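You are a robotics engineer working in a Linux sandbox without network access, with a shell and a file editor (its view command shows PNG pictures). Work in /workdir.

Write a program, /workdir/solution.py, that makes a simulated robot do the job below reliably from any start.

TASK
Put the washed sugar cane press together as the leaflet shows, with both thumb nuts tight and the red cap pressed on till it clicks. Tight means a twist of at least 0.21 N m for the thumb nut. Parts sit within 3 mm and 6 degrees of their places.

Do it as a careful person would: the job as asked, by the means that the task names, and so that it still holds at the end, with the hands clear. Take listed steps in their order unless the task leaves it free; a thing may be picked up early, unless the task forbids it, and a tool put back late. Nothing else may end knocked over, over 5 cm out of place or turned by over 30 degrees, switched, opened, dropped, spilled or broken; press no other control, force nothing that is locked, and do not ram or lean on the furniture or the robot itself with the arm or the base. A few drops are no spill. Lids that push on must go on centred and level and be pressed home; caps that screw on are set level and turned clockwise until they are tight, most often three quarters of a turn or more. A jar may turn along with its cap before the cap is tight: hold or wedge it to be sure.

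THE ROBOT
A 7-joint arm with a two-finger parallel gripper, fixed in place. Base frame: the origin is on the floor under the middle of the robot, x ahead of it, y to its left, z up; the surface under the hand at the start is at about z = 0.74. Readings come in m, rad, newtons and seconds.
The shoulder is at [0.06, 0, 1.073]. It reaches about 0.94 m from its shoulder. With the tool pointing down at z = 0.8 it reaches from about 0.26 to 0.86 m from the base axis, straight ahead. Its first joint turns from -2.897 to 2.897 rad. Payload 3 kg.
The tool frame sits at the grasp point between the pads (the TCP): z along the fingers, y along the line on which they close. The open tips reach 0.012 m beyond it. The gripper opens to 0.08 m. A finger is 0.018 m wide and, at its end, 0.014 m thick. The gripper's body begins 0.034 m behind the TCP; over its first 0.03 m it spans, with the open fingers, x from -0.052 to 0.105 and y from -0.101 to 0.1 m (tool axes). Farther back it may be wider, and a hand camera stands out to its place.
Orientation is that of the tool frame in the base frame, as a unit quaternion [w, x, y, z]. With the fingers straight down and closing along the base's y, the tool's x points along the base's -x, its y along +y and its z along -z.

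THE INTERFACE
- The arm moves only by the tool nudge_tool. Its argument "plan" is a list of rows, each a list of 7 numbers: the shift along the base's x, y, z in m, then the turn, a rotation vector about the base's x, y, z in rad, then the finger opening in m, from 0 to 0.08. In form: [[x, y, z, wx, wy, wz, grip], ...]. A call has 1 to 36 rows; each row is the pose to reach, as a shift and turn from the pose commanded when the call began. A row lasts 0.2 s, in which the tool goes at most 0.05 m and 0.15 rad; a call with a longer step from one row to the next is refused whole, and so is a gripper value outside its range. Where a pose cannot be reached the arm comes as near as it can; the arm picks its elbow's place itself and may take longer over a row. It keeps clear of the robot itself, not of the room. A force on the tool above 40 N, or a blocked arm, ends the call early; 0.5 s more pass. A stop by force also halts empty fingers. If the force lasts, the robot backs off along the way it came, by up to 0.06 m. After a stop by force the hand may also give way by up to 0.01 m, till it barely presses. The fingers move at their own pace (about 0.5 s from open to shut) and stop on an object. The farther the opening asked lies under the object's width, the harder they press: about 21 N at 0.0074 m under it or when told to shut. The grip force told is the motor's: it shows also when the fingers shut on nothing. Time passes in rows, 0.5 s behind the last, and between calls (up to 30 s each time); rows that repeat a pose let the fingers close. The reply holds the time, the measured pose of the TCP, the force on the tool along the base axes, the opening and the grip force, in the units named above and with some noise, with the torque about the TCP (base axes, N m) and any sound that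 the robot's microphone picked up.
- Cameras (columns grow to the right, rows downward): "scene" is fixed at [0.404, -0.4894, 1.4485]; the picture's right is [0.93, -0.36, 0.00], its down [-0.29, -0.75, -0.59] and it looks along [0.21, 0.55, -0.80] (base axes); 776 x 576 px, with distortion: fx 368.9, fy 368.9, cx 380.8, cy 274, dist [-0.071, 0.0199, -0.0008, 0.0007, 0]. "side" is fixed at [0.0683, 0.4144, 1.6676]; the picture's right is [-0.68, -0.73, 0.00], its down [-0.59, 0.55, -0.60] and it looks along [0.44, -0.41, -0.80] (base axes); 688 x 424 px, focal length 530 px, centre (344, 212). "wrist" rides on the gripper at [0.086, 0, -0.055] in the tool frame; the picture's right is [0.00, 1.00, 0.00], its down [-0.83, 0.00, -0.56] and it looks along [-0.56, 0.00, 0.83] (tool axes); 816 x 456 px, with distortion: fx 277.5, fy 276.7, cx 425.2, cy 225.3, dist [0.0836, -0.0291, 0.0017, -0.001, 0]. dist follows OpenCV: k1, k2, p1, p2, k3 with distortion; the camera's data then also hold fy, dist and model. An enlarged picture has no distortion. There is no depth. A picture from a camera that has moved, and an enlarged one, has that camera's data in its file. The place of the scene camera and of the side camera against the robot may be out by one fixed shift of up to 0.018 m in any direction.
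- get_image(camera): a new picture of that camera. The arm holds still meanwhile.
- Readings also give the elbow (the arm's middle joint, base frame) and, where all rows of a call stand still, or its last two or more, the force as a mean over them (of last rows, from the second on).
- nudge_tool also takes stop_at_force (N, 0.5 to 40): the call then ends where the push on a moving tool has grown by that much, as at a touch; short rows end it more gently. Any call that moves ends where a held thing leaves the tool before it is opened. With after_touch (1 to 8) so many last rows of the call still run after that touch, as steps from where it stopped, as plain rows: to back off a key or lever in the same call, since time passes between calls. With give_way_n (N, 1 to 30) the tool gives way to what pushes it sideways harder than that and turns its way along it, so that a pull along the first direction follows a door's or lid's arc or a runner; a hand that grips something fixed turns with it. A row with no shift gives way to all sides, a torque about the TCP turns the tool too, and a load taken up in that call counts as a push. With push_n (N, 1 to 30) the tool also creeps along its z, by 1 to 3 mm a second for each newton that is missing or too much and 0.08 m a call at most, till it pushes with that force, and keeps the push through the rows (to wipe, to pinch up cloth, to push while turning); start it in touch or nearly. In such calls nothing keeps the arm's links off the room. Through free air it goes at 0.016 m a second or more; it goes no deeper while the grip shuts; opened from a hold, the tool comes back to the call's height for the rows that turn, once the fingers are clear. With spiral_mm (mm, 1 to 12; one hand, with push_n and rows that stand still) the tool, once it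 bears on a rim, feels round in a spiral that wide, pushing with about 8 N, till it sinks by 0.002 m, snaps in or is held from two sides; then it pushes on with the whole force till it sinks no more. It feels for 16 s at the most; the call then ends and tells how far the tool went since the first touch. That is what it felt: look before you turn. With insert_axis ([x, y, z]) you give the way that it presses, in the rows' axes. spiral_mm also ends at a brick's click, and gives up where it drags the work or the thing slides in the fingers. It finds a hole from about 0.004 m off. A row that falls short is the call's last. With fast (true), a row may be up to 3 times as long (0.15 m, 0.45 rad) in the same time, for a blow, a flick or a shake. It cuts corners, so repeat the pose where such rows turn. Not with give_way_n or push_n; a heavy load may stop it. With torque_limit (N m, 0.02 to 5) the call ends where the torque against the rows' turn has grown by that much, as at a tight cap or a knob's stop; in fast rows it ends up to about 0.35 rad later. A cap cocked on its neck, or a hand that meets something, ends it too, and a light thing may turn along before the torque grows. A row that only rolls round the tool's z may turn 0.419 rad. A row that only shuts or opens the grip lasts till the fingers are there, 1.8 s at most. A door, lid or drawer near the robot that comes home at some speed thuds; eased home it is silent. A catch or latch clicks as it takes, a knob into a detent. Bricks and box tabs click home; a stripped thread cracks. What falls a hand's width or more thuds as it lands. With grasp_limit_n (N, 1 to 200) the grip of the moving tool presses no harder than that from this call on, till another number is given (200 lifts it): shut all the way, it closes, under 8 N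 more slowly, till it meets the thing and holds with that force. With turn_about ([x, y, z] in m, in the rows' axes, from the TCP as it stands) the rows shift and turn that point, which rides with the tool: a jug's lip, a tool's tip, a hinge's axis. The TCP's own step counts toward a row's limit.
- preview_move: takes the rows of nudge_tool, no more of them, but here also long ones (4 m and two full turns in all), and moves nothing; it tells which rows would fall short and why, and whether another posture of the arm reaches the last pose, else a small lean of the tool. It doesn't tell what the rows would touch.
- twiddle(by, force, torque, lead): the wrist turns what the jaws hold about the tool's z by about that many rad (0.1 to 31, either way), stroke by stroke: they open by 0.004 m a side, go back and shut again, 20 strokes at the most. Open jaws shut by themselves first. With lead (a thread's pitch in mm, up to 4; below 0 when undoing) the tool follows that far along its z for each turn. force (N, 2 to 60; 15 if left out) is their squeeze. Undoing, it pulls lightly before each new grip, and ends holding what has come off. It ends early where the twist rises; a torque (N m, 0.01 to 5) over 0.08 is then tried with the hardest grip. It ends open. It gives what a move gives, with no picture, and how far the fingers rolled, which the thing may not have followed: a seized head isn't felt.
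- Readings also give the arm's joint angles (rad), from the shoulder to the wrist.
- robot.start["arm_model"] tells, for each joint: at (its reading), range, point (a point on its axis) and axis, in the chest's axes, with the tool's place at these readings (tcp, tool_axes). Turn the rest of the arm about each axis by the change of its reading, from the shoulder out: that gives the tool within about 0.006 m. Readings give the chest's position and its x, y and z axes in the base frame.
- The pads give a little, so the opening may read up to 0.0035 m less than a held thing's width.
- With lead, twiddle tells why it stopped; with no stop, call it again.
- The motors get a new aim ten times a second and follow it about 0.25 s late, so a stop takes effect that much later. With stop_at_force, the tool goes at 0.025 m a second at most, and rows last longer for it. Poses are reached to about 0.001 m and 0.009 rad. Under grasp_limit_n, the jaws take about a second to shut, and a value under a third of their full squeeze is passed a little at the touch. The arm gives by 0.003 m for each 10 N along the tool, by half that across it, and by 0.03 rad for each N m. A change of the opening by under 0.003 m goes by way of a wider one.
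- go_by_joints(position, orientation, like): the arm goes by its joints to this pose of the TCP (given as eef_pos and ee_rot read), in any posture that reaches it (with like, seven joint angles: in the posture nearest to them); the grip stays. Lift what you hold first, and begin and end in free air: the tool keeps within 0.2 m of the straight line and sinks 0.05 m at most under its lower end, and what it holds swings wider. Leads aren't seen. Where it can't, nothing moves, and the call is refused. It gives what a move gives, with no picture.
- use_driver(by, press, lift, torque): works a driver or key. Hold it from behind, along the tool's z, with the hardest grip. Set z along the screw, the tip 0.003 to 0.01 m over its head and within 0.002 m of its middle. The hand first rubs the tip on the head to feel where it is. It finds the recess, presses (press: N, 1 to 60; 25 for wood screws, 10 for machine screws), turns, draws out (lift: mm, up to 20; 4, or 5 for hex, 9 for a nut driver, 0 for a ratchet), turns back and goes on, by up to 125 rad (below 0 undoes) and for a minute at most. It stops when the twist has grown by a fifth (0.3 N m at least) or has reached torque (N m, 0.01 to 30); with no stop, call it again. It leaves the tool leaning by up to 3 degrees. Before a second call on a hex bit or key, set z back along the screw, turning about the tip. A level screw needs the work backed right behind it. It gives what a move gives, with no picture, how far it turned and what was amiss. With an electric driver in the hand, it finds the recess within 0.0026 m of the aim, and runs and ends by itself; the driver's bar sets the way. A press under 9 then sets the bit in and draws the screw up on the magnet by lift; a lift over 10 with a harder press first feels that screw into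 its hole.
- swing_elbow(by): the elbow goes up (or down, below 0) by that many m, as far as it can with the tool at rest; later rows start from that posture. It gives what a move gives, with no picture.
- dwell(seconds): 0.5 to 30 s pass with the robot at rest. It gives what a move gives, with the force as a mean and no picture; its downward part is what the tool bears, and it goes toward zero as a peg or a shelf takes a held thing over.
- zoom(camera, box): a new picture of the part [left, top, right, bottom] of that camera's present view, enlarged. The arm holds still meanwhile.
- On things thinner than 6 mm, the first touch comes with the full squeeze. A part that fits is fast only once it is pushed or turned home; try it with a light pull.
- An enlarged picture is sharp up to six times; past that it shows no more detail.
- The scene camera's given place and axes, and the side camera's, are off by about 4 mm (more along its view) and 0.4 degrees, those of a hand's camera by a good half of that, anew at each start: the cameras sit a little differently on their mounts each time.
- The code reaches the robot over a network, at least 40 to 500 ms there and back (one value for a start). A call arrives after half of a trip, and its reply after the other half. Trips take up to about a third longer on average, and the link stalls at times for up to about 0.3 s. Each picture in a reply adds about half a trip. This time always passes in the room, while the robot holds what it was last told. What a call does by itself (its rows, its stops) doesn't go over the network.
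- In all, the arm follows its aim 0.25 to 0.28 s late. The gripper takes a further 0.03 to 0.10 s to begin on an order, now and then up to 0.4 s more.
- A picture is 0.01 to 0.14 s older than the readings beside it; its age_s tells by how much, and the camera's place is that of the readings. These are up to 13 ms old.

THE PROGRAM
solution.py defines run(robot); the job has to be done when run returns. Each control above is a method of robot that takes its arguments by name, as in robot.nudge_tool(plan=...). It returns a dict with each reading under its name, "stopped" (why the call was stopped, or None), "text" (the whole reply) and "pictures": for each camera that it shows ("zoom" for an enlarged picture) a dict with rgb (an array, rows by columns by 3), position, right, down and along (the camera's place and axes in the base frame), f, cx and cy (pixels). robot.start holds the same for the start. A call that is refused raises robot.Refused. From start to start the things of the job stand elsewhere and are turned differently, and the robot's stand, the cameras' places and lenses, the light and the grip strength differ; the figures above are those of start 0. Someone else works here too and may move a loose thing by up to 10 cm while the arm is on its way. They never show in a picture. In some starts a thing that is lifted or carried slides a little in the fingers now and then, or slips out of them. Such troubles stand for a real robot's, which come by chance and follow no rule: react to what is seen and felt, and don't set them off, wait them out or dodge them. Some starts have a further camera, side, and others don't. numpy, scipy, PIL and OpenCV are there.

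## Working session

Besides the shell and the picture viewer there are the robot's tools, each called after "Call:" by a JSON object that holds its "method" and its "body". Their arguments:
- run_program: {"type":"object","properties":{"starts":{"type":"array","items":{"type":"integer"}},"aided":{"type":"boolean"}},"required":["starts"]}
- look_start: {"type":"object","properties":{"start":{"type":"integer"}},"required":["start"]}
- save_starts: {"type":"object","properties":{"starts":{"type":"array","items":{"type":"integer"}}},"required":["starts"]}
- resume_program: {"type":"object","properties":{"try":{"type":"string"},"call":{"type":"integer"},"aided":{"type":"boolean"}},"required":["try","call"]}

Start 0 reads:
t: 0.0
eef_pos: [0.3107, -0.2605, 1.0842]
ee_rot: [0.0, 0.0, 1.0, 0.0]
ft_force: [-0.3, -0.5, 0.8]
ft_torque: [-0.01, -0.02, 0.0]
grip_width: 0.0797
grasp_force: 0.1
joint angles: [-0.576, -0.607, -0.206, 2.606, -0.129, 1.136, -0.691]
elbow: [-0.0462, 0.048, 1.3767]
chest position: [-0.0002, -0.0, 1.073]
chest axes: [[1.0, -0.0002, 0.0], [0.0002, 1.0, 0.0], [0.0, 0.0, 1.0]]
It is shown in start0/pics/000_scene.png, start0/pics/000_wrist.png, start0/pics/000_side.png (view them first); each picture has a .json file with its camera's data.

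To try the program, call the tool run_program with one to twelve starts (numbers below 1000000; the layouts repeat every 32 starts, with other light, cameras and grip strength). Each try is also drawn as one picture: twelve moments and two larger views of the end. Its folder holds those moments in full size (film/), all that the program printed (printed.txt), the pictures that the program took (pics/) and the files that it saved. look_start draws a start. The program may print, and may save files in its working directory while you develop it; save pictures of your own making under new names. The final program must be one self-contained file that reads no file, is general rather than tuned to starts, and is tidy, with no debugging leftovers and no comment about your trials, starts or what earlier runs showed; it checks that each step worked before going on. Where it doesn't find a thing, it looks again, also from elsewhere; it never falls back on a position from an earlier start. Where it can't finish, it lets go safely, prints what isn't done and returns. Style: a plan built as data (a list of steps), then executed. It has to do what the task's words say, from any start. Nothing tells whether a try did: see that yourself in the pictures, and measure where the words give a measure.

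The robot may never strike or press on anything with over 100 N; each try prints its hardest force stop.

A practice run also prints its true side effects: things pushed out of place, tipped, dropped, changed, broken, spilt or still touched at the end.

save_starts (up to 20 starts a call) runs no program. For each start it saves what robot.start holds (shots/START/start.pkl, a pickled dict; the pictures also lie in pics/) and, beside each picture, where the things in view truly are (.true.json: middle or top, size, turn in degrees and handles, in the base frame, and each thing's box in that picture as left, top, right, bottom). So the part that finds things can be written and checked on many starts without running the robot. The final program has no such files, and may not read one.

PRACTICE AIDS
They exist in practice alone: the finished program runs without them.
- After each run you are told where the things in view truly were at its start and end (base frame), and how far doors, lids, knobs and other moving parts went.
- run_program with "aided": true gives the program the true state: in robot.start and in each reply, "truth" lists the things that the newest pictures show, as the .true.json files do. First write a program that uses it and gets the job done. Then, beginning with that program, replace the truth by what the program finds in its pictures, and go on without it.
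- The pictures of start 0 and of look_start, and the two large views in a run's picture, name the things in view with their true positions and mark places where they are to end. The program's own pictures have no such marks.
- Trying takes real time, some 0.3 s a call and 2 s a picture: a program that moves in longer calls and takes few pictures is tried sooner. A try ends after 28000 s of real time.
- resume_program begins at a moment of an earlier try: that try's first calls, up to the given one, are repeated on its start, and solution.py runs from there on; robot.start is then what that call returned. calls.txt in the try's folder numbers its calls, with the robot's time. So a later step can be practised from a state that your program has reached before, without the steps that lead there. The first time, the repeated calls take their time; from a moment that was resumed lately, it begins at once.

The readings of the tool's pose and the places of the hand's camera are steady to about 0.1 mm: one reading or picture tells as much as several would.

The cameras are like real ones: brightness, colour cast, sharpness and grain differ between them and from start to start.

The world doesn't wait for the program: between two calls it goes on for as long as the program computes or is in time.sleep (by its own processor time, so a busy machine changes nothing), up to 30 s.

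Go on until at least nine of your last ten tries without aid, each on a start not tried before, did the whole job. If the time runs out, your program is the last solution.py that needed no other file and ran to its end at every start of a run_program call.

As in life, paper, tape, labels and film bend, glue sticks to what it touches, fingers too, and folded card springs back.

```bash
cd /workdir; ls -laR . | head -50; cat start0/pics/*.json; nproc; free -g; python3 -V; pip list 2>/dev/null
```

```text
.:
total 16
drwxr-xr-x  4 agent agent 4096 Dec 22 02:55 .
drwxr-xr-x 22 root  root  4096 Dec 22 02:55 ..
drwxr-xr-x  2 agent agent 4096 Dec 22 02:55 pics
drwxr-xr-x  3 agent agent 4096 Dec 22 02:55 start0

./pics:
total 8
drwxr-xr-x 2 agent agent 4096 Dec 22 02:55 .
drwxr-xr-x 4 agent agent 4096 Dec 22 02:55 ..

./start0:
total 12
drwxr-xr-x 3 agent agent 4096 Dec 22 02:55 .
drwxr-xr-x 4 agent agent 4096 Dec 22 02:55 ..
drwxr-xr-x 2 agent agent 4096 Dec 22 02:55 pics

./start0/pics:
total 1512
drwxr-xr-x 2 agent agent   4096 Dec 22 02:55 .
drwxr-xr-x 3 agent agent   4096 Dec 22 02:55 ..
-rw-r--r-- 1 agent agent    275 Jan  1  1970 000_scene.json
-rw-r--r-- 1 agent agent 586508 Jan  1  1970 000_scene.png
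-rw-r--r-- 1 agent agent    196 Jan  1  1970 000_side.json
-rw-r--r-- 1 agent agent 448158 Jan  1  1970 000_side.png
-rw-r--r-- 1 agent agent    272 Jan  1  1970 000_wrist.json
-rw-r--r-- 1 agent agent 484642 Jan  1  1970 000_wrist.png
{"position": [0.404, -0.4894, 1.4485], "right": [0.9346, -0.3558, 0.0], "down": [-0.2863, -0.752, -0.5937], "along": [0.2112, 0.5548, -0.8047], "f": 368.9, "cx": 380.8, "cy": 274.0, "fy": 368.9, "dist": [-0.071, 0.0199, -0.0008, 0.0007, 0], "model": "radial", "age_s": 0.033}{"position": [0.0683, 0.4144, 1.6676], "right": [-0.6812, -0.7321, 0.0], "down": [-0.5868, 0.546, -0.598], "along": [0.4378, -0.4073, -0.8015], "f": 530.4, "cx": 344.0, "cy": 212.0, "age_s": 0.04}{"position": [0.2248, -0.2599, 1.1389], "right": [0.0014, 1.0, 0.0016], "down": [0.827, -0.0021, 0.5621], "along": [0.5621, 0.0005, -0.827], "f": 277.5, "cx": 425.2, "cy": 225.3, "fy": 276.7, "dist": [0.0836, -0.0291, 0.0017, -0.001, 0], "model": "radial", "age_s": 0.051}2
               total        used        free      shared  buff/cache   available
Mem:               3           0           3           0           0           3
Swap:              0           0           0
Python 3.13.15
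```

View /workdir/start0/pics/000_scene.png

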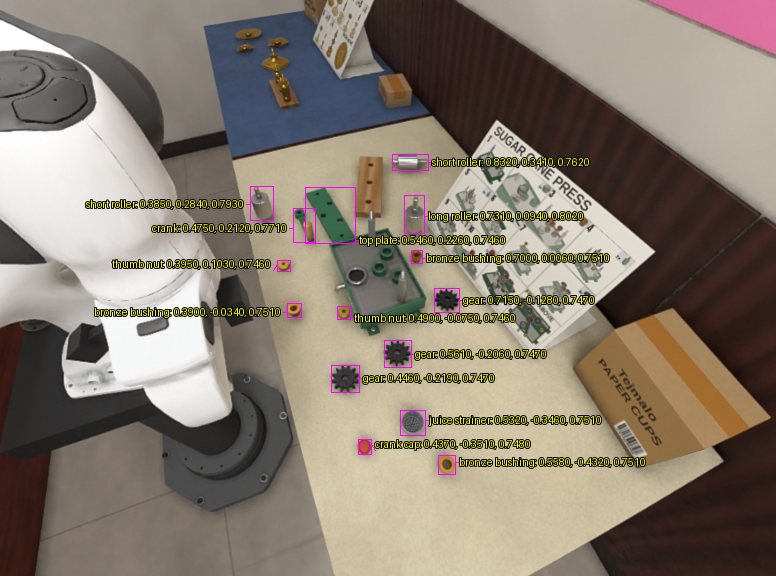

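View /workdir/start0/pics/000_wrist.png

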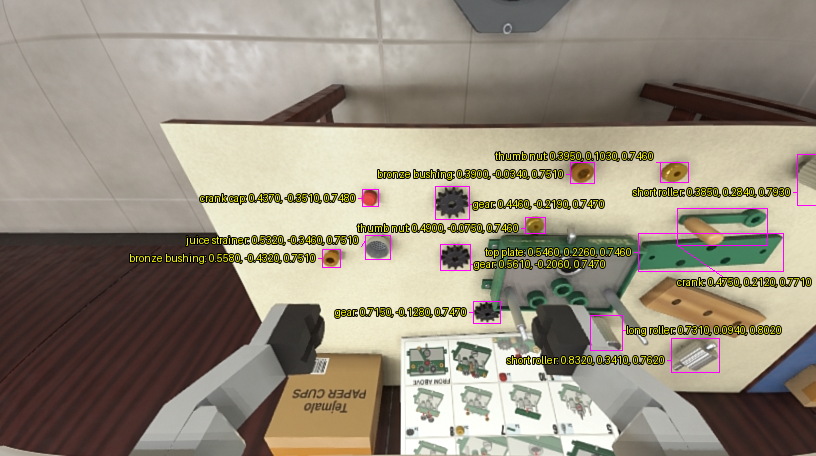

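View /workdir/start0/pics/000_side.png

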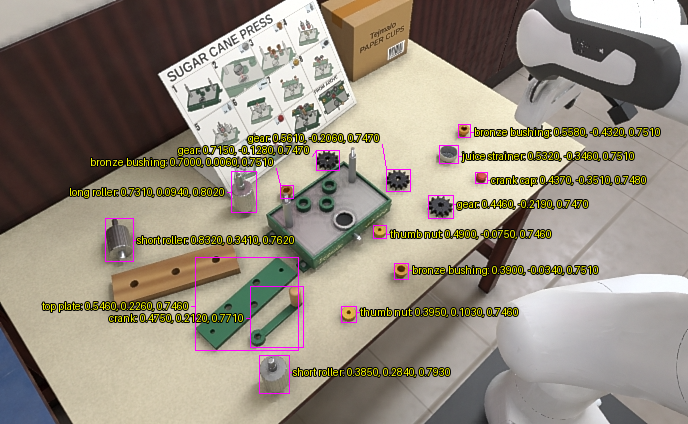

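```bash
cd /workdir; python3 -c "
import numpy, scipy, PIL, cv2
print(numpy.__version__, scipy.__version__, PIL.__version__, cv2.__version__)"; python3 -c "help('modules')" 2>/dev/null | tail -80; which gcc g++ cc clang
cat > solution.py <<'E'
import numpy as np
def run(robot):
    s=robot.start
    for k,v in s.items():
        if k!='pictures': print(k,v)
    for k,v in s['pictures'].items():
        print(k,{a:b for a,b in v.items() if a!='rgb'})
    for cam,box in [('scene',[420,110,660,360]),('side',[150,0,370,170]),('scene',[430,130,560,240]),('scene',[530,180,660,300]),('scene',[460,230,590,350]),('side',[250,140,410,280]),('side',[90,200,330,400])]:
        r=robot.zoom(camera=cam,box=box)
        print(r['text'])
        for k,v in r['pictures'].items():
            print(k,v['rgb'].shape,{a:b for a,b in v.items() if a!='rgb'})
E
```

```text
2.3.5 1.16.1 12.3.0 4.12.0
__future__          _string             fileinput           resource
__hello__           _strptime           fnmatch             rlcompleter
__phello__          _struct             fractions           robot_link
_abc                _suggestions        fsspec              runpy
_aix_support        _symtable           ftplib              sched
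_android_support    _sysconfig          functools           scipy
_apple_support      _sysconfigdata__linux_x86_64-linux-gnu gc                  secrets
_ast                _testbuffer         genericpath         select
_asyncio            _testcapi           getopt              selectors
_bisect             _testclinic         getpass             shelve
_blake2             _testclinic_limited gettext             shlex
_bz2                _testexternalinspection glfw                shutil
_codecs             _testimportmultiple glob                signal
_codecs_cn          _testinternalcapi   graphlib            site
_codecs_hk          _testlimitedcapi    grp                 smtplib
_codecs_iso2022     _testmultiphase     gzip                socket
_codecs_jp          _testsinglephase    hashlib             socketserver
_codecs_kr          _thread             heapq               sqlite3
_codecs_tw          _threading_local    hmac                sre_compile
_collections        _tokenize           html                sre_constants
_collections_abc    _tracemalloc        http                sre_parse
_colorize           _typing             idlelib             ssl
_compat_pickle      _uuid               imaplib             stat
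_compression        _warnings           importlib           statistics
_contextvars        _weakref            importlib_resources string
_csv                _weakrefset         inspect             stringprep
_ctypes             _xxtestfuzz         io                  struct
_ctypes_test        _zoneinfo           ipaddress           subprocess
_curses             abc                 itertools           symtable
_curses_panel       absl                json                sys
_datetime           antigravity         keyword             sysconfig
_dbm                argparse            linecache           syslog
_decimal            array               locale              tabnanny
_elementtree        ast                 logging             tarfile
_functools          asyncio             lzma                tempfile
_gdbm               atexit              mailbox             termios
_hashlib            base64              marshal             test
_heapq              bdb                 math                textwrap
_imp                binascii            mimetypes           this
_interpchannels     bisect              mmap                threading
_interpqueues       builtins            modulefinder        time
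_interpreters       bz2                 mujoco              timeit
_io                 cProfile            multiprocessing     tkinter
_ios_support        calendar            netrc               token
_json               cmath               ntpath              tokenize
_locale             cmd                 nturl2path          tomllib
_lsprof             code                numbers             trace
_lzma               codecs              numpy               traceback
_markupbase         codeop              opcode              tracemalloc
_md5                collections         operator            tty
_multibytecodec     colorsys            optparse            turtle
_multiprocessing    compileall          os                  turtledemo
_opcode             concurrent          pathlib             types
_opcode_metadata    configparser        pdb                 typing
_operator           contextlib          pickle              typing_extensions
_osx_support        contextvars         pickletools         unicodedata
_pickle             copy                pkgutil             unittest
_posixshmem         copyreg             platform            urllib
_posixsubprocess    csv                 plistlib            uuid
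_py_abc             ctypes              poplib              venv
_pydatetime         curses              posix               warnings
_pydecimal          cv2                 posixpath           wave
_pyio               dataclasses         pprint              weakref
_pylong             datetime            profile             webbrowser
_pyrepl             dbm                 pstats              wsgiref
_queue              decimal             pty                 xml
_random             difflib             pwd                 xmlrpc
_sha1               dis                 py_compile          xxlimited
_sha2               doctest             pyclbr              xxlimited_35
_sha3               email               pydoc               xxsubtype
_signal             encodings           pydoc_data          zipapp
_sitebuiltins       ensurepip           pyexpat             zipfile
_socket             enum                queue               zipimport
_sqlite3            errno               quopri              zipp
_sre                etils               random              zlib
_ssl                faulthandler        re                  zoneinfo

Enter any module name to get more help.  Or, type "modules spam" to search
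for modules whose name or summary contain the string "spam".
which: no gcc in (/usr/local/sbin:/usr/local/bin:/usr/sbin:/usr/bin:/sbin:/bin)
which: no g++ in (/usr/local/sbin:/usr/local/bin:/usr/sbin:/usr/bin:/sbin:/bin)
which: no cc in (/usr/local/sbin:/usr/local/bin:/usr/sbin:/usr/bin:/sbin:/bin)
which: no clang in (/usr/local/sbin:/usr/local/bin:/usr/sbin:/usr/bin:/sbin:/bin)
```

Call:
{"method": "run_program", "body": {"starts": [0], "aided": true}}

```text
start 0: the program ran to its end; ended at 2 s after 7 calls; force stops 0; side effects: none; picture: runs/001_start0/film.png
truly, at the start (base frame, m): juice strainer middle [0.532, -0.346, 0.751], turned -131.0 degrees; bronze bushing middle [0.7, 0.006, 0.751], turned -61.0 degrees; bronze bushing middle [0.558, -0.432, 0.751], turned -84.0 degrees; bronze bushing middle [0.39, -0.034, 0.751], turned 98.0 degrees; short roller middle [0.385, 0.284, 0.793], turned -67.0 degrees; short roller middle [0.832, 0.341, 0.762], turned 70.0 degrees; long roller middle [0.731, 0.094, 0.802], turned -6.0 degrees; top plate middle [0.546, 0.226, 0.746], turned -85.0 degrees; gear middle [0.446, -0.219, 0.747], turned -126.0 degrees; gear middle [0.715, -0.128, 0.747], turned -83.0 degrees; gear middle [0.561, -0.206, 0.747], turned 155.0 degrees; crank middle [0.475, 0.212, 0.771], turned -87.0 degrees; thumb nut middle [0.395, 0.103, 0.746], turned 48.0 degrees; thumb nut middle [0.49, -0.075, 0.746], turned -147.0 degrees; crank cap middle [0.437, -0.351, 0.748], turned 73.0 degrees
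truly, at the end (base frame, m): juice strainer middle [0.532, -0.346, 0.751], turned -131.0 degrees; bronze bushing middle [0.7, 0.006, 0.751], turned -61.0 degrees; bronze bushing middle [0.558, -0.432, 0.751], turned -84.0 degrees; bronze bushing middle [0.39, -0.034, 0.751], turned 98.0 degrees; short roller middle [0.385, 0.284, 0.793], turned -67.0 degrees; short roller middle [0.832, 0.341, 0.762], turned 70.0 degrees; long roller middle [0.731, 0.094, 0.802], turned -6.0 degrees; top plate middle [0.546, 0.226, 0.746], turned -85.0 degrees; gear middle [0.446, -0.219, 0.747], turned -126.0 degrees; gear middle [0.715, -0.128, 0.747], turned -83.0 degrees; gear middle [0.561, -0.206, 0.747], turned 155.0 degrees; crank middle [0.475, 0.212, 0.771], turned -87.0 degrees; thumb nut middle [0.395, 0.103, 0.746], turned 48.0 degrees; thumb nut middle [0.49, -0.075, 0.746], turned -147.0 degrees; crank cap middle [0.437, -0.351, 0.748], turned 73.0 degrees
), 'f': 277.5, 'cx': 425.2, 'cy': 225.3, 'fy': 276.7, 'dist': array([ 0.0836, -0.0291,  0.0017, -0.001 ,  0.    ]), 'model': 'radial', 'age_s': 0.051}
side {'position': array([0.0683, 0.4144, 1.6676]), 'right': array([-0.6812, -0.7321,  0.    ]), 'down': array([-0.5868,  0.546 , -0.598 ]), 'along': array([ 0.4378, -0.4073, -0.8015]), 'f': 530.4, 'cx': 344.0, 'cy': 212.0, 'age_s': 0.04}
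2.21 times; it has an f, cx and cy of its own
zoom (577, 776, 3) {'position': array([ 0.404 , -0.4894,  1.4485]), 'right': array([ 0.9346, -0.3558,  0.    ]), 'down': array([-0.2863, -0.752 , -0.5937]), 'along': array([ 0.2112,  0.5548, -0.8047]), 'f': 816.1, 'cx': 21.8, 'cy': 378.8, 'age_s': 0.049}
2.49 times; it has an f, cx and cy of its own
zoom (424, 688, 3) {'position': array([0.0683, 0.4144, 1.6676]), 'right': array([-0.6812, -0.7321,  0.    ]), 'down': array([-0.5868,  0.546 , -0.598 ]), 'along': array([ 0.4378, -0.4073, -0.8015]), 'f': 1322.8, 'cx': 553.5, 'cy': 528.8, 'age_s': 0.049}
5.09 times; it has an f, cx and cy of its own
zoom (577, 776, 3) {'position': array([ 0.404 , -0.4894,  1.4485]), 'right': array([ 0.9346, -0.3558,  0.    ]), 'down': array([-0.2863, -0.752 , -0.5937]), 'along': array([ 0.2112,  0.5548, -0.8047]), 'f': 1876.9, 'cx': -204.4, 'cy': 750.2, 'age_s': 0.024}
4.63 times; it has an f, cx and cy of its own
zoom (577, 776, 3) {'position': array([ 0.404 , -0.4894,  1.4485]), 'right': array([ 0.9346, -0.3558,  0.    ]), 'down': array([-0.2863, -0.752 , -0.5937]), 'along': array([ 0.2112,  0.5548, -0.8047]), 'f': 1708.0, 'cx': -632.7, 'cy': 451.5, 'age_s': 0.03}
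4.70 times; it has an f, cx and cy of its own
zoom (577, 776, 3) {'position': array([ 0.404 , -0.4894,  1.4485]), 'right': array([ 0.9346, -0.3558,  0.    ]), 'down': array([-0.2863, -0.752 , -0.5937]), 'along': array([ 0.2112,  0.5548, -0.8047]), 'f': 1733.2, 'cx': -301.9, 'cy': 210.7, 'age_s': 0.046}
3.03 times; it has an f, cx and cy of its own
zoom (424, 688, 3) {'position': array([0.0683, 0.4144, 1.6676]), 'right': array([-0.6812, -0.7321,  0.    ]), 'down': array([-0.5868,  0.546 , -0.598 ]), 'along': array([ 0.4378, -0.4073, -0.8015]), 'f': 1606.3, 'cx': 386.4, 'cy': 218.1, 'age_s': 0.036}
2.12 times; it has an f, cx and cy of its own
zoom (424, 688, 3) {'position': array([0.0683, 0.4144, 1.6676]), 'right': array([-0.6812, -0.7321,  0.    ]), 'down': array([-0.5868,  0.546 , -0.598 ]), 'along': array([ 0.4378, -0.4073, -0.8015]), 'f': 1124.4, 'cx': 628.1, 'cy': 25.4, 'age_s': 0.039}
```

Call:
{"method": "save_starts", "body": {"starts": [0,1,2,3,4,5,6,7,8,9,10,11,12,13,14,15]}}

```text
shots/0: start.pkl, pics/000_scene.true.json, pics/000_wrist.true.json, pics/000_side.true.json
shots/1: start.pkl, pics/000_scene.true.json, pics/000_wrist.true.json, pics/000_side.true.json
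shots/2: start.pkl, pics/000_scene.true.json, pics/000_wrist.true.json, pics/000_side.true.json
shots/3: start.pkl, pics/000_scene.true.json, pics/000_wrist.true.json, pics/000_side.true.json
shots/4: start.pkl, pics/000_scene.true.json, pics/000_wrist.true.json, pics/000_side.true.json
shots/5: start.pkl, pics/000_scene.true.json, pics/000_wrist.true.json, pics/000_side.true.json
shots/6: start.pkl, pics/000_scene.true.json, pics/000_wrist.true.json, pics/000_side.true.json
shots/7: start.pkl, pics/000_scene.true.json, pics/000_wrist.true.json, pics/000_side.true.json
shots/8: start.pkl, pics/000_scene.true.json, pics/000_wrist.true.json, pics/000_side.true.json
shots/9: start.pkl, pics/000_scene.true.json, pics/000_wrist.true.json, pics/000_side.true.json
shots/10: start.pkl, pics/000_scene.true.json, pics/000_wrist.true.json, pics/000_side.true.json
shots/11: start.pkl, pics/000_scene.true.json, pics/000_wrist.true.json, pics/000_side.true.json
shots/12: start.pkl, pics/000_scene.true.json, pics/000_wrist.true.json, pics/000_side.true.json
shots/13: start.pkl, pics/000_scene.true.json, pics/000_wrist.true.json, pics/000_side.true.json
shots/14: start.pkl, pics/000_scene.true.json, pics/000_wrist.true.json, pics/000_side.true.json
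shots/15: start.pkl, pics/000_scene.true.json, pics/000_wrist.true.json, pics/000_side.true.json
```

```bash
cd /workdir; ls -R runs/001_start0; cat runs/001_start0/printed.txt | head -30; cat shots/0/pics/000_scene.true.json; ls shots/*/pics | head -80
```

```text
runs/001_start0:
calls.txt
film
film.png
pics
printed.txt
solution.py

runs/001_start0/film:
00_0s.png
01_0s.png
02_0s.png
03_0s.png
04_0s.png
05_0s.png
06_2s.png
07_2s.png
08_2s.png
09_2s.png
10_2s.png
11_2s.png

runs/001_start0/pics:
000_scene.json
000_scene.png
000_side.json
000_side.png
000_wrist.json
000_wrist.png
001_zoom.json
001_zoom.png
002_zoom.json
002_zoom.png
003_zoom.json
003_zoom.png
004_zoom.json
004_zoom.png
005_zoom.json
005_zoom.png
006_zoom.json
006_zoom.png
007_zoom.json
007_zoom.png
stopped None
text t: 0.0
eef_pos: [0.3107, -0.2605, 1.0842]
ee_rot: [0.0, 0.0, 1.0, 0.0]
ft_force: [-0.3, -0.5, 0.8]
ft_torque: [-0.01, -0.02, 0.0]
grip_width: 0.0797
grasp_force: 0.1
joint angles: [-0.576, -0.607, -0.206, 2.606, -0.129, 1.136, -0.691]
elbow: [-0.0462, 0.048, 1.3767]
chest position: [-0.0002, -0.0, 1.073]
chest axes: [[1.0, -0.0002, 0.0], [0.0002, 1.0, 0.0], [0.0, 0.0, 1.0]]
t 0.0
eef_pos [0.3107, -0.2605, 1.0842]
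ee_rot [0.0, 0.0, 1.0, 0.0]
ft_force [-0.3, -0.5, 0.8]
ft_torque [-0.01, -0.02, 0.0]
grip_width 0.0797
grasp_force 0.1
joint angles [-0.576, -0.607, -0.206, 2.606, -0.129, 1.136, -0.691]
elbow [-0.0462, 0.048, 1.3767]
chest position [-0.0002, -0.0, 1.073]
chest axes [[1.0, -0.0002, 0.0], [0.0002, 1.0, 0.0], [0.0, 0.0, 1.0]]
truth [{'name': 'juice strainer', 'centre': [0.532, -0.346, 0.751], 'size': [0.042, 0.04, 0.022], 'yaw': -131.0, 'tilt': 0, 'foot_top_z': [0.74, 0.762]}, {'name': 'bronze bushing', 'centre': [0.7, 0.006, 0.751], 'size': [0.028, 0.027, 0.022], 'yaw': -61.0, 'tilt': 0, 'foot_top_z': [0.74, 0.762]}, {'name': 'bronze bushing', 'centre': [0.558, -0.432, 0.751], 'size': [0.028, 0.027, 0.022], 'yaw': -84.0, 'tilt': 0, 'foot_top_z': [0.74, 0.762]}, {'name': 'bronze bushing', 'centre': [0.39, -0.034, 0.751], 'size': [0.028, 0.027, 0.022], 'yaw': 98.0, 'tilt': 0, 'foot_top_z': [0.74, 0.762]}, {'name': 'short roller', 'centre': [0.385, 0.284, 0.793], 'size': [0.045, 0.045, 0.107], 'yaw': -67.0, 'tilt': 0, 'foot_top_z': [0.74, 0.847]}, {'name': 'short roller', 'centre': [0.832, 0.341, 0.762], 'size': [0.045, 0.045, 0.107], 'yaw': 70.0, 'tilt': 90, 'foot_top_z': [0.732, 0.792]}, {'name': 'long roller', 'centre': [0.731, 0.094, 0.802], 'size': [0.045, 0.045, 0.125], 'yaw': -6.0, 'tilt': 0, 'foot_top_z': [0.74, 0.865]}, {'name': 'top plate', 'centre': [0.546, 0.226, 0.746], 'size': [0.21, 0.058, 0.012], 'yaw': -85.0, 'tilt': 0, 'foot_top_z': [0.74, 0.752]}, {'name': 'gear', 'centre': [0.446, -0.219, 0.747], 'size': [0.055, 0.055, 0.014], 'yaw': -126.0, 'tilt': 0, 'foot_top_z': [0.74, 0.754]}, {'name': 'gear', 'centre': [0.715, -0.128, 0.747], 'size': [0.055, 0.055, 0.014], 'yaw': -83.0, 'tilt': 0, 'foot_top_z': [0.74, 0.754]}, {'name': 'gear', 'centre': [0.561, -0.206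, 0.747], 'size': [0.055, 0.055, 0.014], 'yaw': 155.0, 'tilt': 0, 'foot_top_z': [0.74, 0.754]}, {'name': 'crank', 'centre': [0.475, 0.212, 0.771], 'size': [0.122, 0.028, 0.062], 'yaw': -87.0, 'tilt': 0, 'foot_top_z': [0.74, 0.802]}, {'name': 'thumb nut', 'centre': [0.395, 0.103, 0.746], 'size': [0.028, 0.028, 0.012], 'yaw': 48.0, 'tilt': 0, 'foot_top_z': [0.74, 0.752]}, {'name': 'thumb nut', 'centre': [0.49, -0.075, 0.746], 'size': [0.028, 0.028, 0.012], 'yaw': -147.0, 'tilt': 0, 'foot_top_z': [0.74, 0.752]}, {'name': 'crank cap', 'centre': [0.437, -0.351, 0.748], 'size': [0.024, 0.024, 0.016], 'yaw': 73.0, 'tilt': 0, 'foot_top_z': [0.74, 0.756]}]
arm_model {'at': [-0.57613, -0.60807, -0.20647, 2.60578, -0.1295, 1.13708, -0.69132], 'range': [[-2.86234, 2.86234], [-1.72788, 1.72788], [-2.86234, 2.86234], [0.10472, 3.03687], [-2.86234, 2.86234], [-0.57596, 3.12414], [-3.64774, 2.07694]], 'point': [[0.06, 0.0, 0.0], [0.06, 0.0, 0.0], [-0.0914, 0.0983, 0.2594], [-0.045, 0.048, 0.3055], [0.243, -0.2043, 0.2183], [0.243, -0.2043, 0.2183], [0.3108, -0.2605, 0.1113]], 'axis': [[0.0, 0.0, 1.0], [0.5447, 0.8386, 0.0], [-0.4791, 0.3112, 0.8208], [0.6743, 0.7291, 0.1171], [0.6988, -0.5788, -0.4203], [0.6378, 0.7702, 0.0], [0.0, 0.0, -1.0]], 'slides': [False, False, False, False, False, False, False], 'tcp': [0.3108, -0.2605, 0.0113], 'tool_axes': [[-1.0, 0.0003, 0.0], [0.0003, 1.0, 0.0], [0.0, 0.0, -1.0]]}
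scene {'position': array([ 0.404 , -0.4894,  1.4485]), 'right': array([ 0.9346, -0.3558,  0.    ]), 'down': array([-0.2863, -0.752 , -0.5937]), 'along': array([ 0.2112,  0.5548, -0.8047]), 'f': 368.9, 'cx': 380.8, 'cy': 274.0, 'fy': 368.9, 'dist': array([-0.071 ,  0.0199, -0.0008,  0.0007,  0.    ]), 'model': 'radial', 'age_s': 0.033}
wrist {'position': array([ 0.2248, -0.2599,  1.1389]), 'right': array([0.0014, 1.    , 0.0016]), 'down': array([ 0.827 , -0.0021,  0.5621]), 'along': array([ 5.621e-01,  5.000e-04, -8.270e-01]), 'f': 277.5, 'cx': 425.2, 'cy': 225.3, 'fy': 276.7, 'dist': array([ 0.0836, -0.0291,  0.0017, -0.001 ,  0.    ]), 'model': 'radial', 'age_s': 0.051}
side {'position': array([0.0683, 0.4144, 1.6676]), 'right': array([-0.6812, -0.7321,  0.    ]), 'down': array([-0.5868,  0.546 , -0.598 ]), 'along': array([ 0.4378, -0.4073, -0.8015]), 'f': 530.4, 'cx': 344.0, 'cy': 212.0, 'age_s': 0.04}
2.21 times; it has an f, cx and cy of its own
zoom (577, 776, 3) {'position': array([ 0.404 , -0.4894,  1.4485]), 'right': array([ 0.9346, -0.3558,  0.    ]), 'down': array([-0.2863, -0.752 , -0.5937]), 'along': array([ 0.2112,  0.5548, -0.8047]), 'f': 816.1, 'cx': 21.8, 'cy': 378.8, 'age_s': 0.049}
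{"time_s": 0.0, "things": [{"name": "juice strainer", "centre": [0.532, -0.346, 0.751], "size": [0.042, 0.04, 0.022], "yaw": -131.0, "tilt": 0, "foot_top_z": [0.74, 0.762], "box": [400, 410, 425, 435]}, {"name": "bronze bushing", "centre": [0.7, 0.006, 0.751], "size": [0.028, 0.027, 0.022], "yaw": -61.0, "tilt": 0, "foot_top_z": [0.74, 0.762], "box": [411, 250, 422, 263]}, {"name": "bronze bushing", "centre": [0.558, -0.432, 0.751], "size": [0.028, 0.027, 0.022], "yaw": -84.0, "tilt": 0, "foot_top_z": [0.74, 0.762], "box": [438, 455, 455, 474]}, {"name": "bronze bushing", "centre": [0.39, -0.034, 0.751], "size": [0.028, 0.027, 0.022], "yaw": 98.0, "tilt": 0, "foot_top_z": [0.74, 0.762], "box": [287, 303, 301, 317]}, {"name": "short roller", "centre": [0.385, 0.284, 0.793], "size": [0.045, 0.045, 0.107], "yaw": -67.0, "tilt": 0, "foot_top_z": [0.74, 0.847], "box": [250, 186, 273, 220]}, {"name": "short roller", "centre": [0.832, 0.341, 0.762], "size": [0.045, 0.045, 0.107], "yaw": 70.0, "tilt": 90, "foot_top_z": [0.732, 0.792], "box": [392, 154, 428, 170]}, {"name": "long roller", "centre": [0.731, 0.094, 0.802], "size": [0.045, 0.045, 0.125], "yaw": -6.0, "tilt": 0, "foot_top_z": [0.74, 0.865], "box": [404, 195, 424, 233]}, {"name": "top plate", "centre": [0.546, 0.226, 0.746], "size": [0.21, 0.058, 0.012], "yaw": -85.0, "tilt": 0, "foot_top_z": [0.74, 0.752], "box": [305, 187, 355, 243]}, {"name": "gear", "centre": [0.446, -0.219, 0.747], "size": [0.055, 0.055, 0.014], "yaw": -126.0, "tilt": 0, "foot_top_z": [0.74, 0.754], "box": [331, 365, 359, 392]}, {"name": "gear", "centre": [0.715, -0.128, 0.747], "size": [0.055, 0.055, 0.014], "yaw": -83.0, "tilt": 0, "foot_top_z": [0.74, 0.754], "box": [434, 288, 459, 312]}, {"name": "gear", "centre": [0.561, -0.206, 0.747], "size":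 [0.055, 0.055, 0.014], "yaw": 155.0, "tilt": 0, "foot_top_z": [0.74, 0.754], "box": [384, 340, 411, 367]}, {"name": "crank", "centre": [0.475, 0.212, 0.771], "size": [0.122, 0.028, 0.062], "yaw": -87.0, "tilt": 0, "foot_top_z": [0.74, 0.802], "box": [293, 208, 315, 242]}, {"name": "thumb nut", "centre": [0.395, 0.103, 0.746], "size": [0.028, 0.028, 0.012], "yaw": 48.0, "tilt": 0, "foot_top_z": [0.74, 0.752], "box": [277, 260, 290, 271]}, {"name": "thumb nut", "centre": [0.49, -0.075, 0.746], "size": [0.028, 0.028, 0.012], "yaw": -147.0, "tilt": 0, "foot_top_z": [0.74, 0.752], "box": [337, 306, 350, 319]}, {"name": "crank cap", "centre": [0.437, -0.351, 0.748], "size": [0.024, 0.024, 0.016], "yaw": 73.0, "tilt": 0, "foot_top_z": [0.74, 0.756], "box": [358, 439, 371, 454]}]}shots/0/pics:
000_scene.json
000_scene.png
000_scene.true.json
000_side.json
000_side.png
000_side.true.json
000_wrist.json
000_wrist.png
000_wrist.true.json

shots/1/pics:
000_scene.json
000_scene.png
000_scene.true.json
000_side.json
000_side.png
000_side.true.json
000_wrist.json
000_wrist.png
000_wrist.true.json

shots/10/pics:
000_scene.json
000_scene.png
000_scene.true.json
000_side.json
000_side.png
000_side.true.json
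000_wrist.json
000_wrist.png
000_wrist.true.json

shots/11/pics:
000_scene.json
000_scene.png
000_scene.true.json
000_side.json
000_side.png
000_side.true.json
000_wrist.json
000_wrist.png
000_wrist.true.json

shots/12/pics:
000_scene.json
000_scene.png
000_scene.true.json
000_side.json
000_side.png
000_side.true.json
000_wrist.json
000_wrist.png
000_wrist.true.json

shots/13/pics:
000_scene.json
000_scene.png
000_scene.true.json
000_side.json
000_side.png
000_side.true.json
000_wrist.json
000_wrist.png
000_wrist.true.json

shots/14/pics:
000_scene.json
000_scene.png
000_scene.true.json
000_side.json
000_side.png
000_side.true.json
000_wrist.json
000_wrist.png
000_wrist.true.json

shots/15/pics:
000_scene.json
000_scene.png
```

View /workdir/runs/001_start0/pics/001_zoom.png

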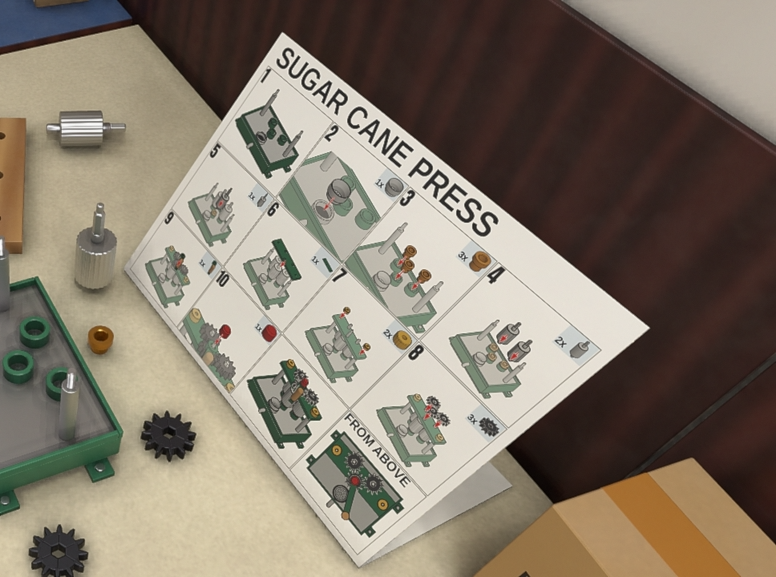

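View /workdir/runs/001_start0/pics/002_zoom.png

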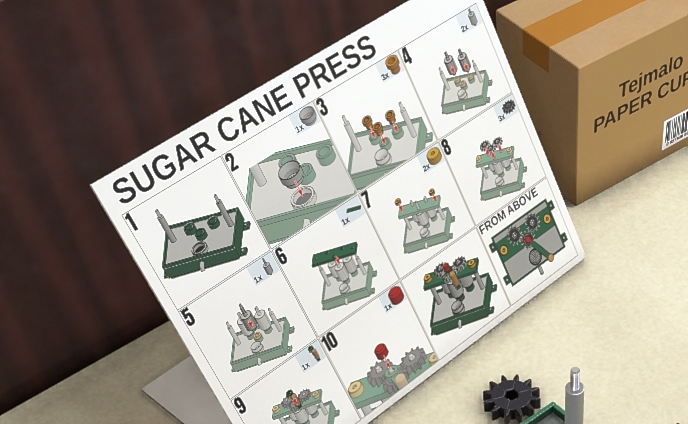

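View /workdir/runs/001_start0/pics/006_zoom.png

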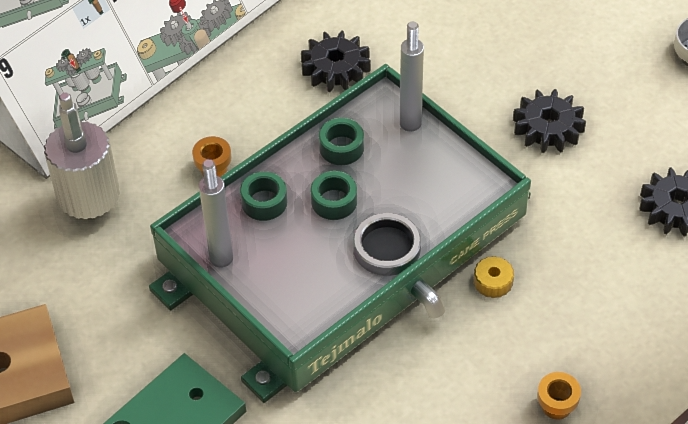

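View /workdir/runs/001_start0/pics/007_zoom.png

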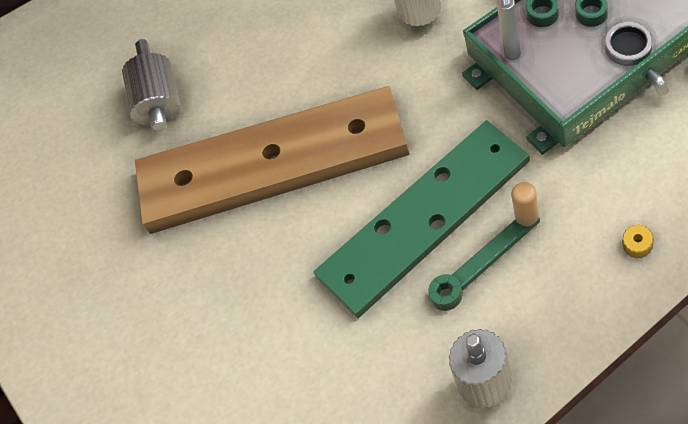

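```bash
cd /workdir; cat > sheet.py <<'E'
import sys
from PIL import Image, ImageDraw
def sheet(files,out,cols=2,w=None,labels=None):
    ims=[Image.open(f).convert('RGB') if isinstance(f,str) else Image.fromarray(f) for f in files]
    if w: ims=[i.resize((w,int(i.height*w/i.width)),Image.LANCZOS) for i in ims]
    W=max(i.width for i in ims);H=max(i.height for i in ims)
    rows=(len(ims)+cols-1)//cols
    S=Image.new('RGB',(W*cols,H*rows))
    for k,i in enumerate(ims):
        S.paste(i,((k%cols)*W,(k//cols)*H))
        l=labels[k] if labels else (files[k][-40:] if isinstance(files[k],str) else str(k))
        ImageDraw.Draw(S).text(((k%cols)*W+3,(k//cols)*H+3),l,fill=(255,0,255))
    S.save(out)
if __name__=='__main__':
    sheet(sys.argv[4:],sys.argv[1],int(sys.argv[2]),int(sys.argv[3]) or None)
E
mkdir -p tmp; python3 sheet.py tmp/a.png 2 0 shots/{1,2,3,4}/pics/000_scene.png; python3 sheet.py tmp/b.png 2 0 shots/{5,6,7,8}/pics/000_scene.png
python3 - <<'E'
import json,glob,pickle
for s in range(16):
    st=pickle.load(open(f'shots/{s}/start.pkl','rb'))
    print(s,st['eef_pos'],st['ee_rot'],st['chest position'],list(st['pictures']), [(k,v['rgb'].shape[:2],v['f']) for k,v in st['pictures'].items()], st['pictures']['scene']['position'])
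    T={}
    for f in glob.glob(f'shots/{s}/pics/*.true.json'):
        for t in json.load(open(f))['things']:
            T[(t['name'],tuple(t['centre']))]=t
    print('   ',len(T),'; '.join(f"{k[0][:7]} {k[1][0]:.2f},{k[1][1]:.2f},{k[1][2]:.3f} t{t['tilt']}" for k,t in sorted(T.items())))
E
```

```text
0 [0.3107, -0.2605, 1.0842] [0.0, 0.0, 1.0, 0.0] [-0.0002, -0.0, 1.073] ['scene', 'wrist', 'side'] [('scene', (576, 776), 368.9), ('wrist', (456, 816), 277.5), ('side', (424, 688), 530.4)] [ 0.404  -0.4894  1.4485]
    15 bronze  0.39,-0.03,0.751 t0; bronze  0.56,-0.43,0.751 t0; bronze  0.70,0.01,0.751 t0; crank 0.47,0.21,0.771 t0; crank c 0.44,-0.35,0.748 t0; gear 0.45,-0.22,0.747 t0; gear 0.56,-0.21,0.747 t0; gear 0.71,-0.13,0.747 t0; juice s 0.53,-0.35,0.751 t0; long ro 0.73,0.09,0.802 t0; short r 0.39,0.28,0.793 t0; short r 0.83,0.34,0.762 t90; thumb n 0.40,0.10,0.746 t0; thumb n 0.49,-0.07,0.746 t0; top pla 0.55,0.23,0.746 t0
1 [0.4843, -0.0355, 1.129] [0.0, 0.0, 1.0, 0.0] [-0.0001, 0.0002, 1.0728] ['scene', 'wrist', 'side'] [('scene', (576, 776), 340.5), ('wrist', (456, 816), 277.5), ('side', (424, 688), 446.4)] [0.3993 0.6382 1.4488]
    15 bronze  0.35,0.32,0.751 t0; bronze  0.50,0.21,0.751 t0; bronze  0.80,0.31,0.751 t0; crank 0.23,0.53,0.771 t0; crank c 0.48,0.09,0.748 t0; gear 0.56,0.43,0.747 t0; gear 0.57,0.14,0.747 t0; gear 0.65,0.24,0.747 t0; juice s 0.67,-0.04,0.751 t0; long ro 0.48,0.56,0.802 t0; short r 0.05,0.62,0.793 t0; short r 0.29,0.29,0.793 t0; thumb n 0.42,0.14,0.746 t0; thumb n 0.72,0.10,0.746 t0; top pla 0.10,0.46,0.746 t0
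2 [0.3979, 0.101, 1.1232] [0.0, 0.0, 1.0, 0.0] [0.0001, -0.0, 1.0729] ['scene', 'wrist', 'side'] [('scene', (576, 776), 396.1), ('wrist', (456, 816), 277.5), ('side', (424, 688), 559.9)] [0.4049 0.4923 1.447 ]
    15 bronze  0.30,-0.04,0.751 t0; bronze  0.59,0.16,0.751 t0; bronze  0.64,-0.01,0.751 t0; crank 0.34,0.33,0.771 t0; crank c 0.73,-0.12,0.748 t0; gear 0.35,0.12,0.747 t0; gear 0.45,-0.17,0.747 t0; gear 0.58,-0.12,0.747 t0; juice s 0.60,0.09,0.751 t0; long ro 0.37,0.50,0.802 t0; short r 0.64,0.38,0.793 t0; short r 0.66,0.50,0.793 t0; thumb n 0.43,0.03,0.746 t0; thumb n 0.52,0.08,0.746 t0; top pla 0.44,0.47,0.746 t0
3 [0.2744, 0.4001, 1.1361] [0.0, 0.0, 1.0, 0.0] [-0.0, 0.0001, 1.0729] ['scene', 'wrist', 'side'] [('scene', (576, 776), 293.5), ('wrist', (456, 816), 277.5), ('side', (424, 688), 582.5)] [0.3982 0.6388 1.2884]
    16 bronze  0.68,-0.01,0.751 t0; bronze  0.70,0.31,0.751 t0; bronze  0.78,0.34,0.751 t0; crank 0.24,0.47,0.771 t0; crank c 0.62,0.07,0.748 t0; gear 0.52,0.53,0.747 t0; gear 0.65,0.16,0.747 t0; gear 0.82,0.20,0.747 t0; juice s 0.73,0.10,0.751 t0; long ro 0.23,0.39,0.802 t0; roller  0.36,0.61,0.750 t0; short r 0.38,0.30,0.793 t0; short r 0.48,0.69,0.793 t0; thumb n 0.45,0.24,0.746 t0; thumb n 0.55,0.12,0.746 t0; top pla 0.32,0.50,0.746 t0
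4 [0.3679, 0.3163, 1.1126] [0.0, 0.0, 1.0, 0.0] [-0.0001, -0.0, 1.073] ['scene', 'wrist', 'side'] [('scene', (576, 776), 293.5), ('wrist', (456, 816), 277.5), ('side', (424, 688), 439.0)] [0.4036 0.4921 1.2869]
    16 bronze  0.67,0.36,0.751 t0; bronze  0.69,0.16,0.751 t0; bronze  0.78,0.19,0.751 t0; crank 0.18,0.41,0.771 t0; crank c 0.90,0.09,0.748 t0; gear 0.60,-0.03,0.747 t0; gear 0.73,-0.11,0.747 t0; gear 0.78,0.08,0.747 t0; juice s 0.58,0.14,0.751 t0; long ro 0.36,0.27,0.802 t0; roller  0.36,0.54,0.750 t0; short r 0.27,0.29,0.793 t0; short r 0.60,0.46,0.793 t0; thumb n 0.42,0.22,0.746 t0; thumb n 0.49,0.16,0.746 t0; top pla 0.33,0.42,0.746 t0
5 [0.3014, -0.4017, 1.0758] [0.0, 0.0, 1.0, 0.0] [-0.0001, -0.0, 1.0728] ['scene', 'wrist', 'side'] [('scene', (576, 776), 425.9), ('wrist', (456, 816), 277.5), ('side', (424, 688), 453.7)] [ 0.401  -0.6375  1.4494]
    15 bronze  0.48,-0.37,0.751 t0; bronze  0.56,-0.47,0.751 t0; bronze  0.61,-0.38,0.751 t0; crank 0.56,0.20,0.771 t0; crank c 0.56,-0.37,0.748 t0; gear 0.65,-0.24,0.747 t0; gear 0.82,-0.42,0.747 t0; gear 0.83,-0.17,0.747 t0; juice s 0.49,-0.15,0.751 t0; long ro 0.49,-0.01,0.802 t0; short r 0.47,0.21,0.793 t0; short r 0.56,0.35,0.793 t0; thumb n 0.59,-0.13,0.746 t0; thumb n 0.77,-0.50,0.746 t0; top pla 0.65,0.20,0.746 t0
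6 [0.5268, -0.127, 1.0642] [0.0, 0.0, 1.0, 0.0] [0.0, -0.0, 1.0729] ['scene', 'wrist', 'side'] [('scene', (576, 776), 337.8), ('wrist', (456, 816), 277.5), ('side', (424, 688), 582.5)] [0.2325 0.6443 1.4505]
    15 bronze  0.62,-0.14,0.751 t0; bronze  0.63,-0.04,0.751 t0; bronze  0.72,-0.23,0.751 t0; crank 0.40,0.34,0.771 t0; crank c 0.54,-0.19,0.748 t0; gear 0.52,-0.31,0.747 t0; gear 0.69,-0.10,0.747 t0; gear 0.82,-0.26,0.747 t0; juice s 0.53,-0.10,0.751 t0; long ro 0.72,0.53,0.802 t0; short r 0.48,0.08,0.793 t0; short r 0.73,0.31,0.793 t0; thumb n 0.42,0.23,0.746 t0; thumb n 0.45,-0.01,0.746 t0; top pla 0.52,0.45,0.746 t0
7 [0.1866, 0.3359, 1.0514] [0.0, 0.0, 1.0, 0.0] [0.0, -0.0001, 1.073] ['scene', 'wrist', 'side'] [('scene', (576, 776), 410.8), ('wrist', (456, 816), 277.5), ('side', (424, 688), 436.5)] [0.2187 0.6449 1.4455]
    15 bronze  0.44,0.40,0.751 t0; bronze  0.46,0.50,0.751 t0; bronze  0.65,0.45,0.751 t0; crank -0.01,0.63,0.771 t0; crank c 0.25,0.40,0.748 t0; gear 0.39,0.17,0.747 t0; gear 0.54,0.23,0.747 t0; gear 0.56,0.12,0.747 t0; juice s 0.68,0.19,0.751 t0; long ro 0.34,0.64,0.802 t0; short r 0.26,0.78,0.793 t0; short r 0.32,0.73,0.793 t0; thumb n 0.20,0.44,0.746 t0; thumb n 0.34,0.27,0.746 t0; top pla 0.10,0.68,0.746 t0
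8 [0.2969, -0.4279, 1.0873] [0.0, 0.0, 1.0, 0.0] [0.0001, 0.0001, 1.0732] ['scene', 'wrist', 'side'] [('scene', (576, 776), 330.6), ('wrist', (456, 816), 277.5), ('side', (424, 688), 582.5)] [ 0.4018 -0.6407  1.4472]
    15 bronze  0.47,-0.16,0.751 t0; bronze  0.48,-0.33,0.751 t0; bronze  0.58,-0.35,0.751 t0; crank 0.49,-0.07,0.771 t0; crank c 0.52,-0.14,0.748 t0; gear 0.50,-0.44,0.747 t0; gear 0.68,-0.31,0.747 t0; gear 0.76,-0.12,0.747 t0; juice s 0.77,-0.47,0.751 t0; long ro 0.43,0.18,0.802 t0; short r 0.77,0.01,0.793 t0; short r 0.82,0.15,0.793 t0; thumb n 0.61,-0.27,0.746 t0; thumb n 0.63,-0.62,0.746 t0; top pla 0.56,0.24,0.746 t0
9 [0.5019, -0.1447, 1.089] [0.0, 0.0, 1.0, 0.0] [-0.0001, -0.0001, 1.0731] ['scene', 'wrist', 'side'] [('scene', (576, 776), 293.5), ('wrist', (456, 816), 277.5), ('side', (424, 688), 481.7)] [ 0.3933 -0.6361  1.2924]
    15 bronze  0.52,-0.01,0.751 t0; bronze  0.77,-0.18,0.751 t0; bronze  0.85,-0.11,0.751 t0; crank 0.50,0.28,0.771 t0; crank c 0.66,-0.38,0.748 t0; gear 0.48,-0.29,0.747 t0; gear 0.68,-0.19,0.747 t0; gear 0.80,0.07,0.747 t0; juice s 0.54,-0.17,0.751 t0; long ro 0.84,0.24,0.802 t0; short r 0.49,0.09,0.793 t0; short r 0.82,0.45,0.793 t0; thumb n 0.75,-0.24,0.746 t0; thumb n 0.88,-0.30,0.746 t0; top pla 0.61,0.33,0.746 t0
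10 [0.4624, 0.1302, 1.0529] [0.0, 0.0, 1.0, 0.0] [0.0001, 0.0001, 1.0729] ['scene', 'wrist', 'side'] [('scene', (576, 776), 335.1), ('wrist', (456, 816), 277.5), ('side', (424, 688), 445.2)] [0.0525 0.64   1.4478]
    15 bronze  0.54,-0.01,0.751 t0; bronze  0.63,-0.12,0.751 t0; bronze  0.72,0.23,0.751 t0; crank 0.16,0.34,0.771 t0; crank c 0.64,0.06,0.748 t0; gear 0.66,0.18,0.747 t0; gear 0.71,0.02,0.747 t0; gear 0.81,-0.06,0.747 t0; juice s 0.45,0.13,0.751 t0; long ro 0.37,0.25,0.802 t0; short r 0.29,0.31,0.793 t0; short r 0.42,0.45,0.762 t90; thumb n 0.61,0.14,0.746 t0; thumb n 0.62,-0.03,0.746 t0; top pla 0.19,0.48,0.746 t0
11 [0.395, 0.1119, 1.0892] [0.0, 0.0, 1.0, 0.0] [-0.0, 0.0001, 1.073] ['scene', 'wrist', 'side'] [('scene', (576, 776), 370.7), ('wrist', (456, 816), 277.5), ('side', (424, 688), 582.5)] [0.0574 0.4936 1.4475]
    15 bronze  0.33,0.16,0.751 t0; bronze  0.56,0.26,0.751 t0; bronze  0.62,0.27,0.751 t0; crank 0.11,0.52,0.771 t0; crank c 0.64,0.10,0.748 t0; gear 0.51,0.03,0.747 t0; gear 0.55,0.17,0.747 t0; gear 0.73,0.06,0.747 t0; juice s 0.71,0.23,0.751 t0; long ro 0.23,0.73,0.802 t0; short r 0.21,0.36,0.793 t0; short r 0.32,0.52,0.764 t86; thumb n 0.24,0.23,0.746 t0; thumb n 0.45,0.12,0.746 t0; top pla 0.49,0.46,0.746 t0
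12 [0.4462, -0.0503, 1.1435] [0.0, 0.0, 1.0, 0.0] [0.0001, 0.0001, 1.0731] ['scene', 'wrist', 'side'] [('scene', (576, 776), 401.2), ('wrist', (456, 816), 277.5), ('side', (424, 688), 404.8)] [ 0.2199 -0.6366  1.4502]
    15 bronze  0.35,0.20,0.751 t0; bronze  0.48,0.21,0.751 t0; bronze  0.65,0.30,0.751 t0; crank 0.31,0.32,0.771 t0; crank c 0.65,0.19,0.748 t0; gear 0.42,0.15,0.747 t0; gear 0.73,0.21,0.747 t0; gear 0.87,0.11,0.747 t0; juice s 0.58,0.17,0.751 t0; long ro 0.26,0.79,0.762 t90; short r 0.26,0.44,0.793 t0; short r 0.40,0.72,0.793 t0; thumb n 0.61,0.34,0.746 t0; thumb n 0.72,0.09,0.746 t0; top pla 0.13,0.57,0.746 t0
13 [0.3747, 0.1512, 1.0869] [0.0, 0.0, 1.0, 0.0] [0.0001, -0.0001, 1.073] ['scene', 'wrist', 'side'] [('scene', (576, 776), 423.9), ('wrist', (456, 816), 277.5), ('side', (424, 688), 404.6)] [ 0.396  -0.6375  1.4499]
    16 bronze  0.37,-0.04,0.751 t0; bronze  0.41,-0.13,0.751 t0; bronze  0.42,-0.35,0.751 t0; crank 0.43,0.38,0.771 t0; crank c 0.44,-0.07,0.748 t0; gear 0.49,-0.23,0.747 t0; gear 0.71,-0.24,0.747 t0; gear 0.80,-0.29,0.747 t0; juice s 0.36,-0.38,0.751 t0; long ro 0.64,-0.00,0.802 t0; roller  0.59,0.28,0.750 t0; short r 0.43,0.17,0.793 t0; short r 0.66,0.07,0.793 t0; thumb n 0.58,-0.20,0.746 t0; thumb n 0.68,-0.12,0.746 t0; top pla 0.34,0.12,0.746 t0
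14 [0.4555, -0.0891, 1.0779] [0.0, 0.0, 1.0, 0.0] [-0.0001, 0.0001, 1.0731] ['scene', 'wrist', 'side'] [('scene', (576, 776), 384.1), ('wrist', (456, 816), 277.5), ('side', (424, 688), 472.6)] [0.061  0.6451 1.449 ]
    15 bronze  0.48,0.22,0.751 t0; bronze  0.50,0.31,0.751 t0; bronze  0.82,0.18,0.751 t0; crank 0.19,0.56,0.771 t0; crank c 0.66,0.35,0.748 t0; gear 0.57,0.28,0.747 t0; gear 0.66,0.21,0.747 t0; gear 0.85,0.32,0.747 t0; juice s 0.65,0.49,0.751 t0; long ro 0.34,0.36,0.802 t0; short r 0.24,0.45,0.793 t0; short r 0.57,0.63,0.793 t0; thumb n 0.63,0.12,0.746 t0; thumb n 0.70,0.43,0.746 t0; top pla 0.24,0.67,0.746 t0
15 [0.3985, -0.2982, 1.1344] [0.0, 0.0, 1.0, 0.001] [-0.0001, 0.0, 1.0731] ['scene', 'wrist', 'side'] [('scene', (576, 776), 371.2), ('wrist', (456, 816), 277.5), ('side', (424, 688), 488.2)] [0.3985 0.4874 1.4495]
    15 bronze  0.57,-0.33,0.751 t0; bronze  0.62,-0.37,0.751 t0; bronze  0.73,-0.17,0.751 t0; crank 0.45,0.20,0.771 t0; crank c 0.37,-0.29,0.748 t0; gear 0.43,-0.12,0.747 t0; gear 0.51,-0.45,0.747 t0; gear 0.74,-0.35,0.747 t0; juice s 0.56,-0.23,0.751 t0; long ro 0.72,0.04,0.802 t0; short r 0.44,-0.01,0.793 t0; short r 0.82,0.21,0.762 t90; thumb n 0.37,-0.21,0.746 t0; thumb n 0.56,-0.55,0.746 t0; top pla 0.57,0.24,0.746 t0
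```

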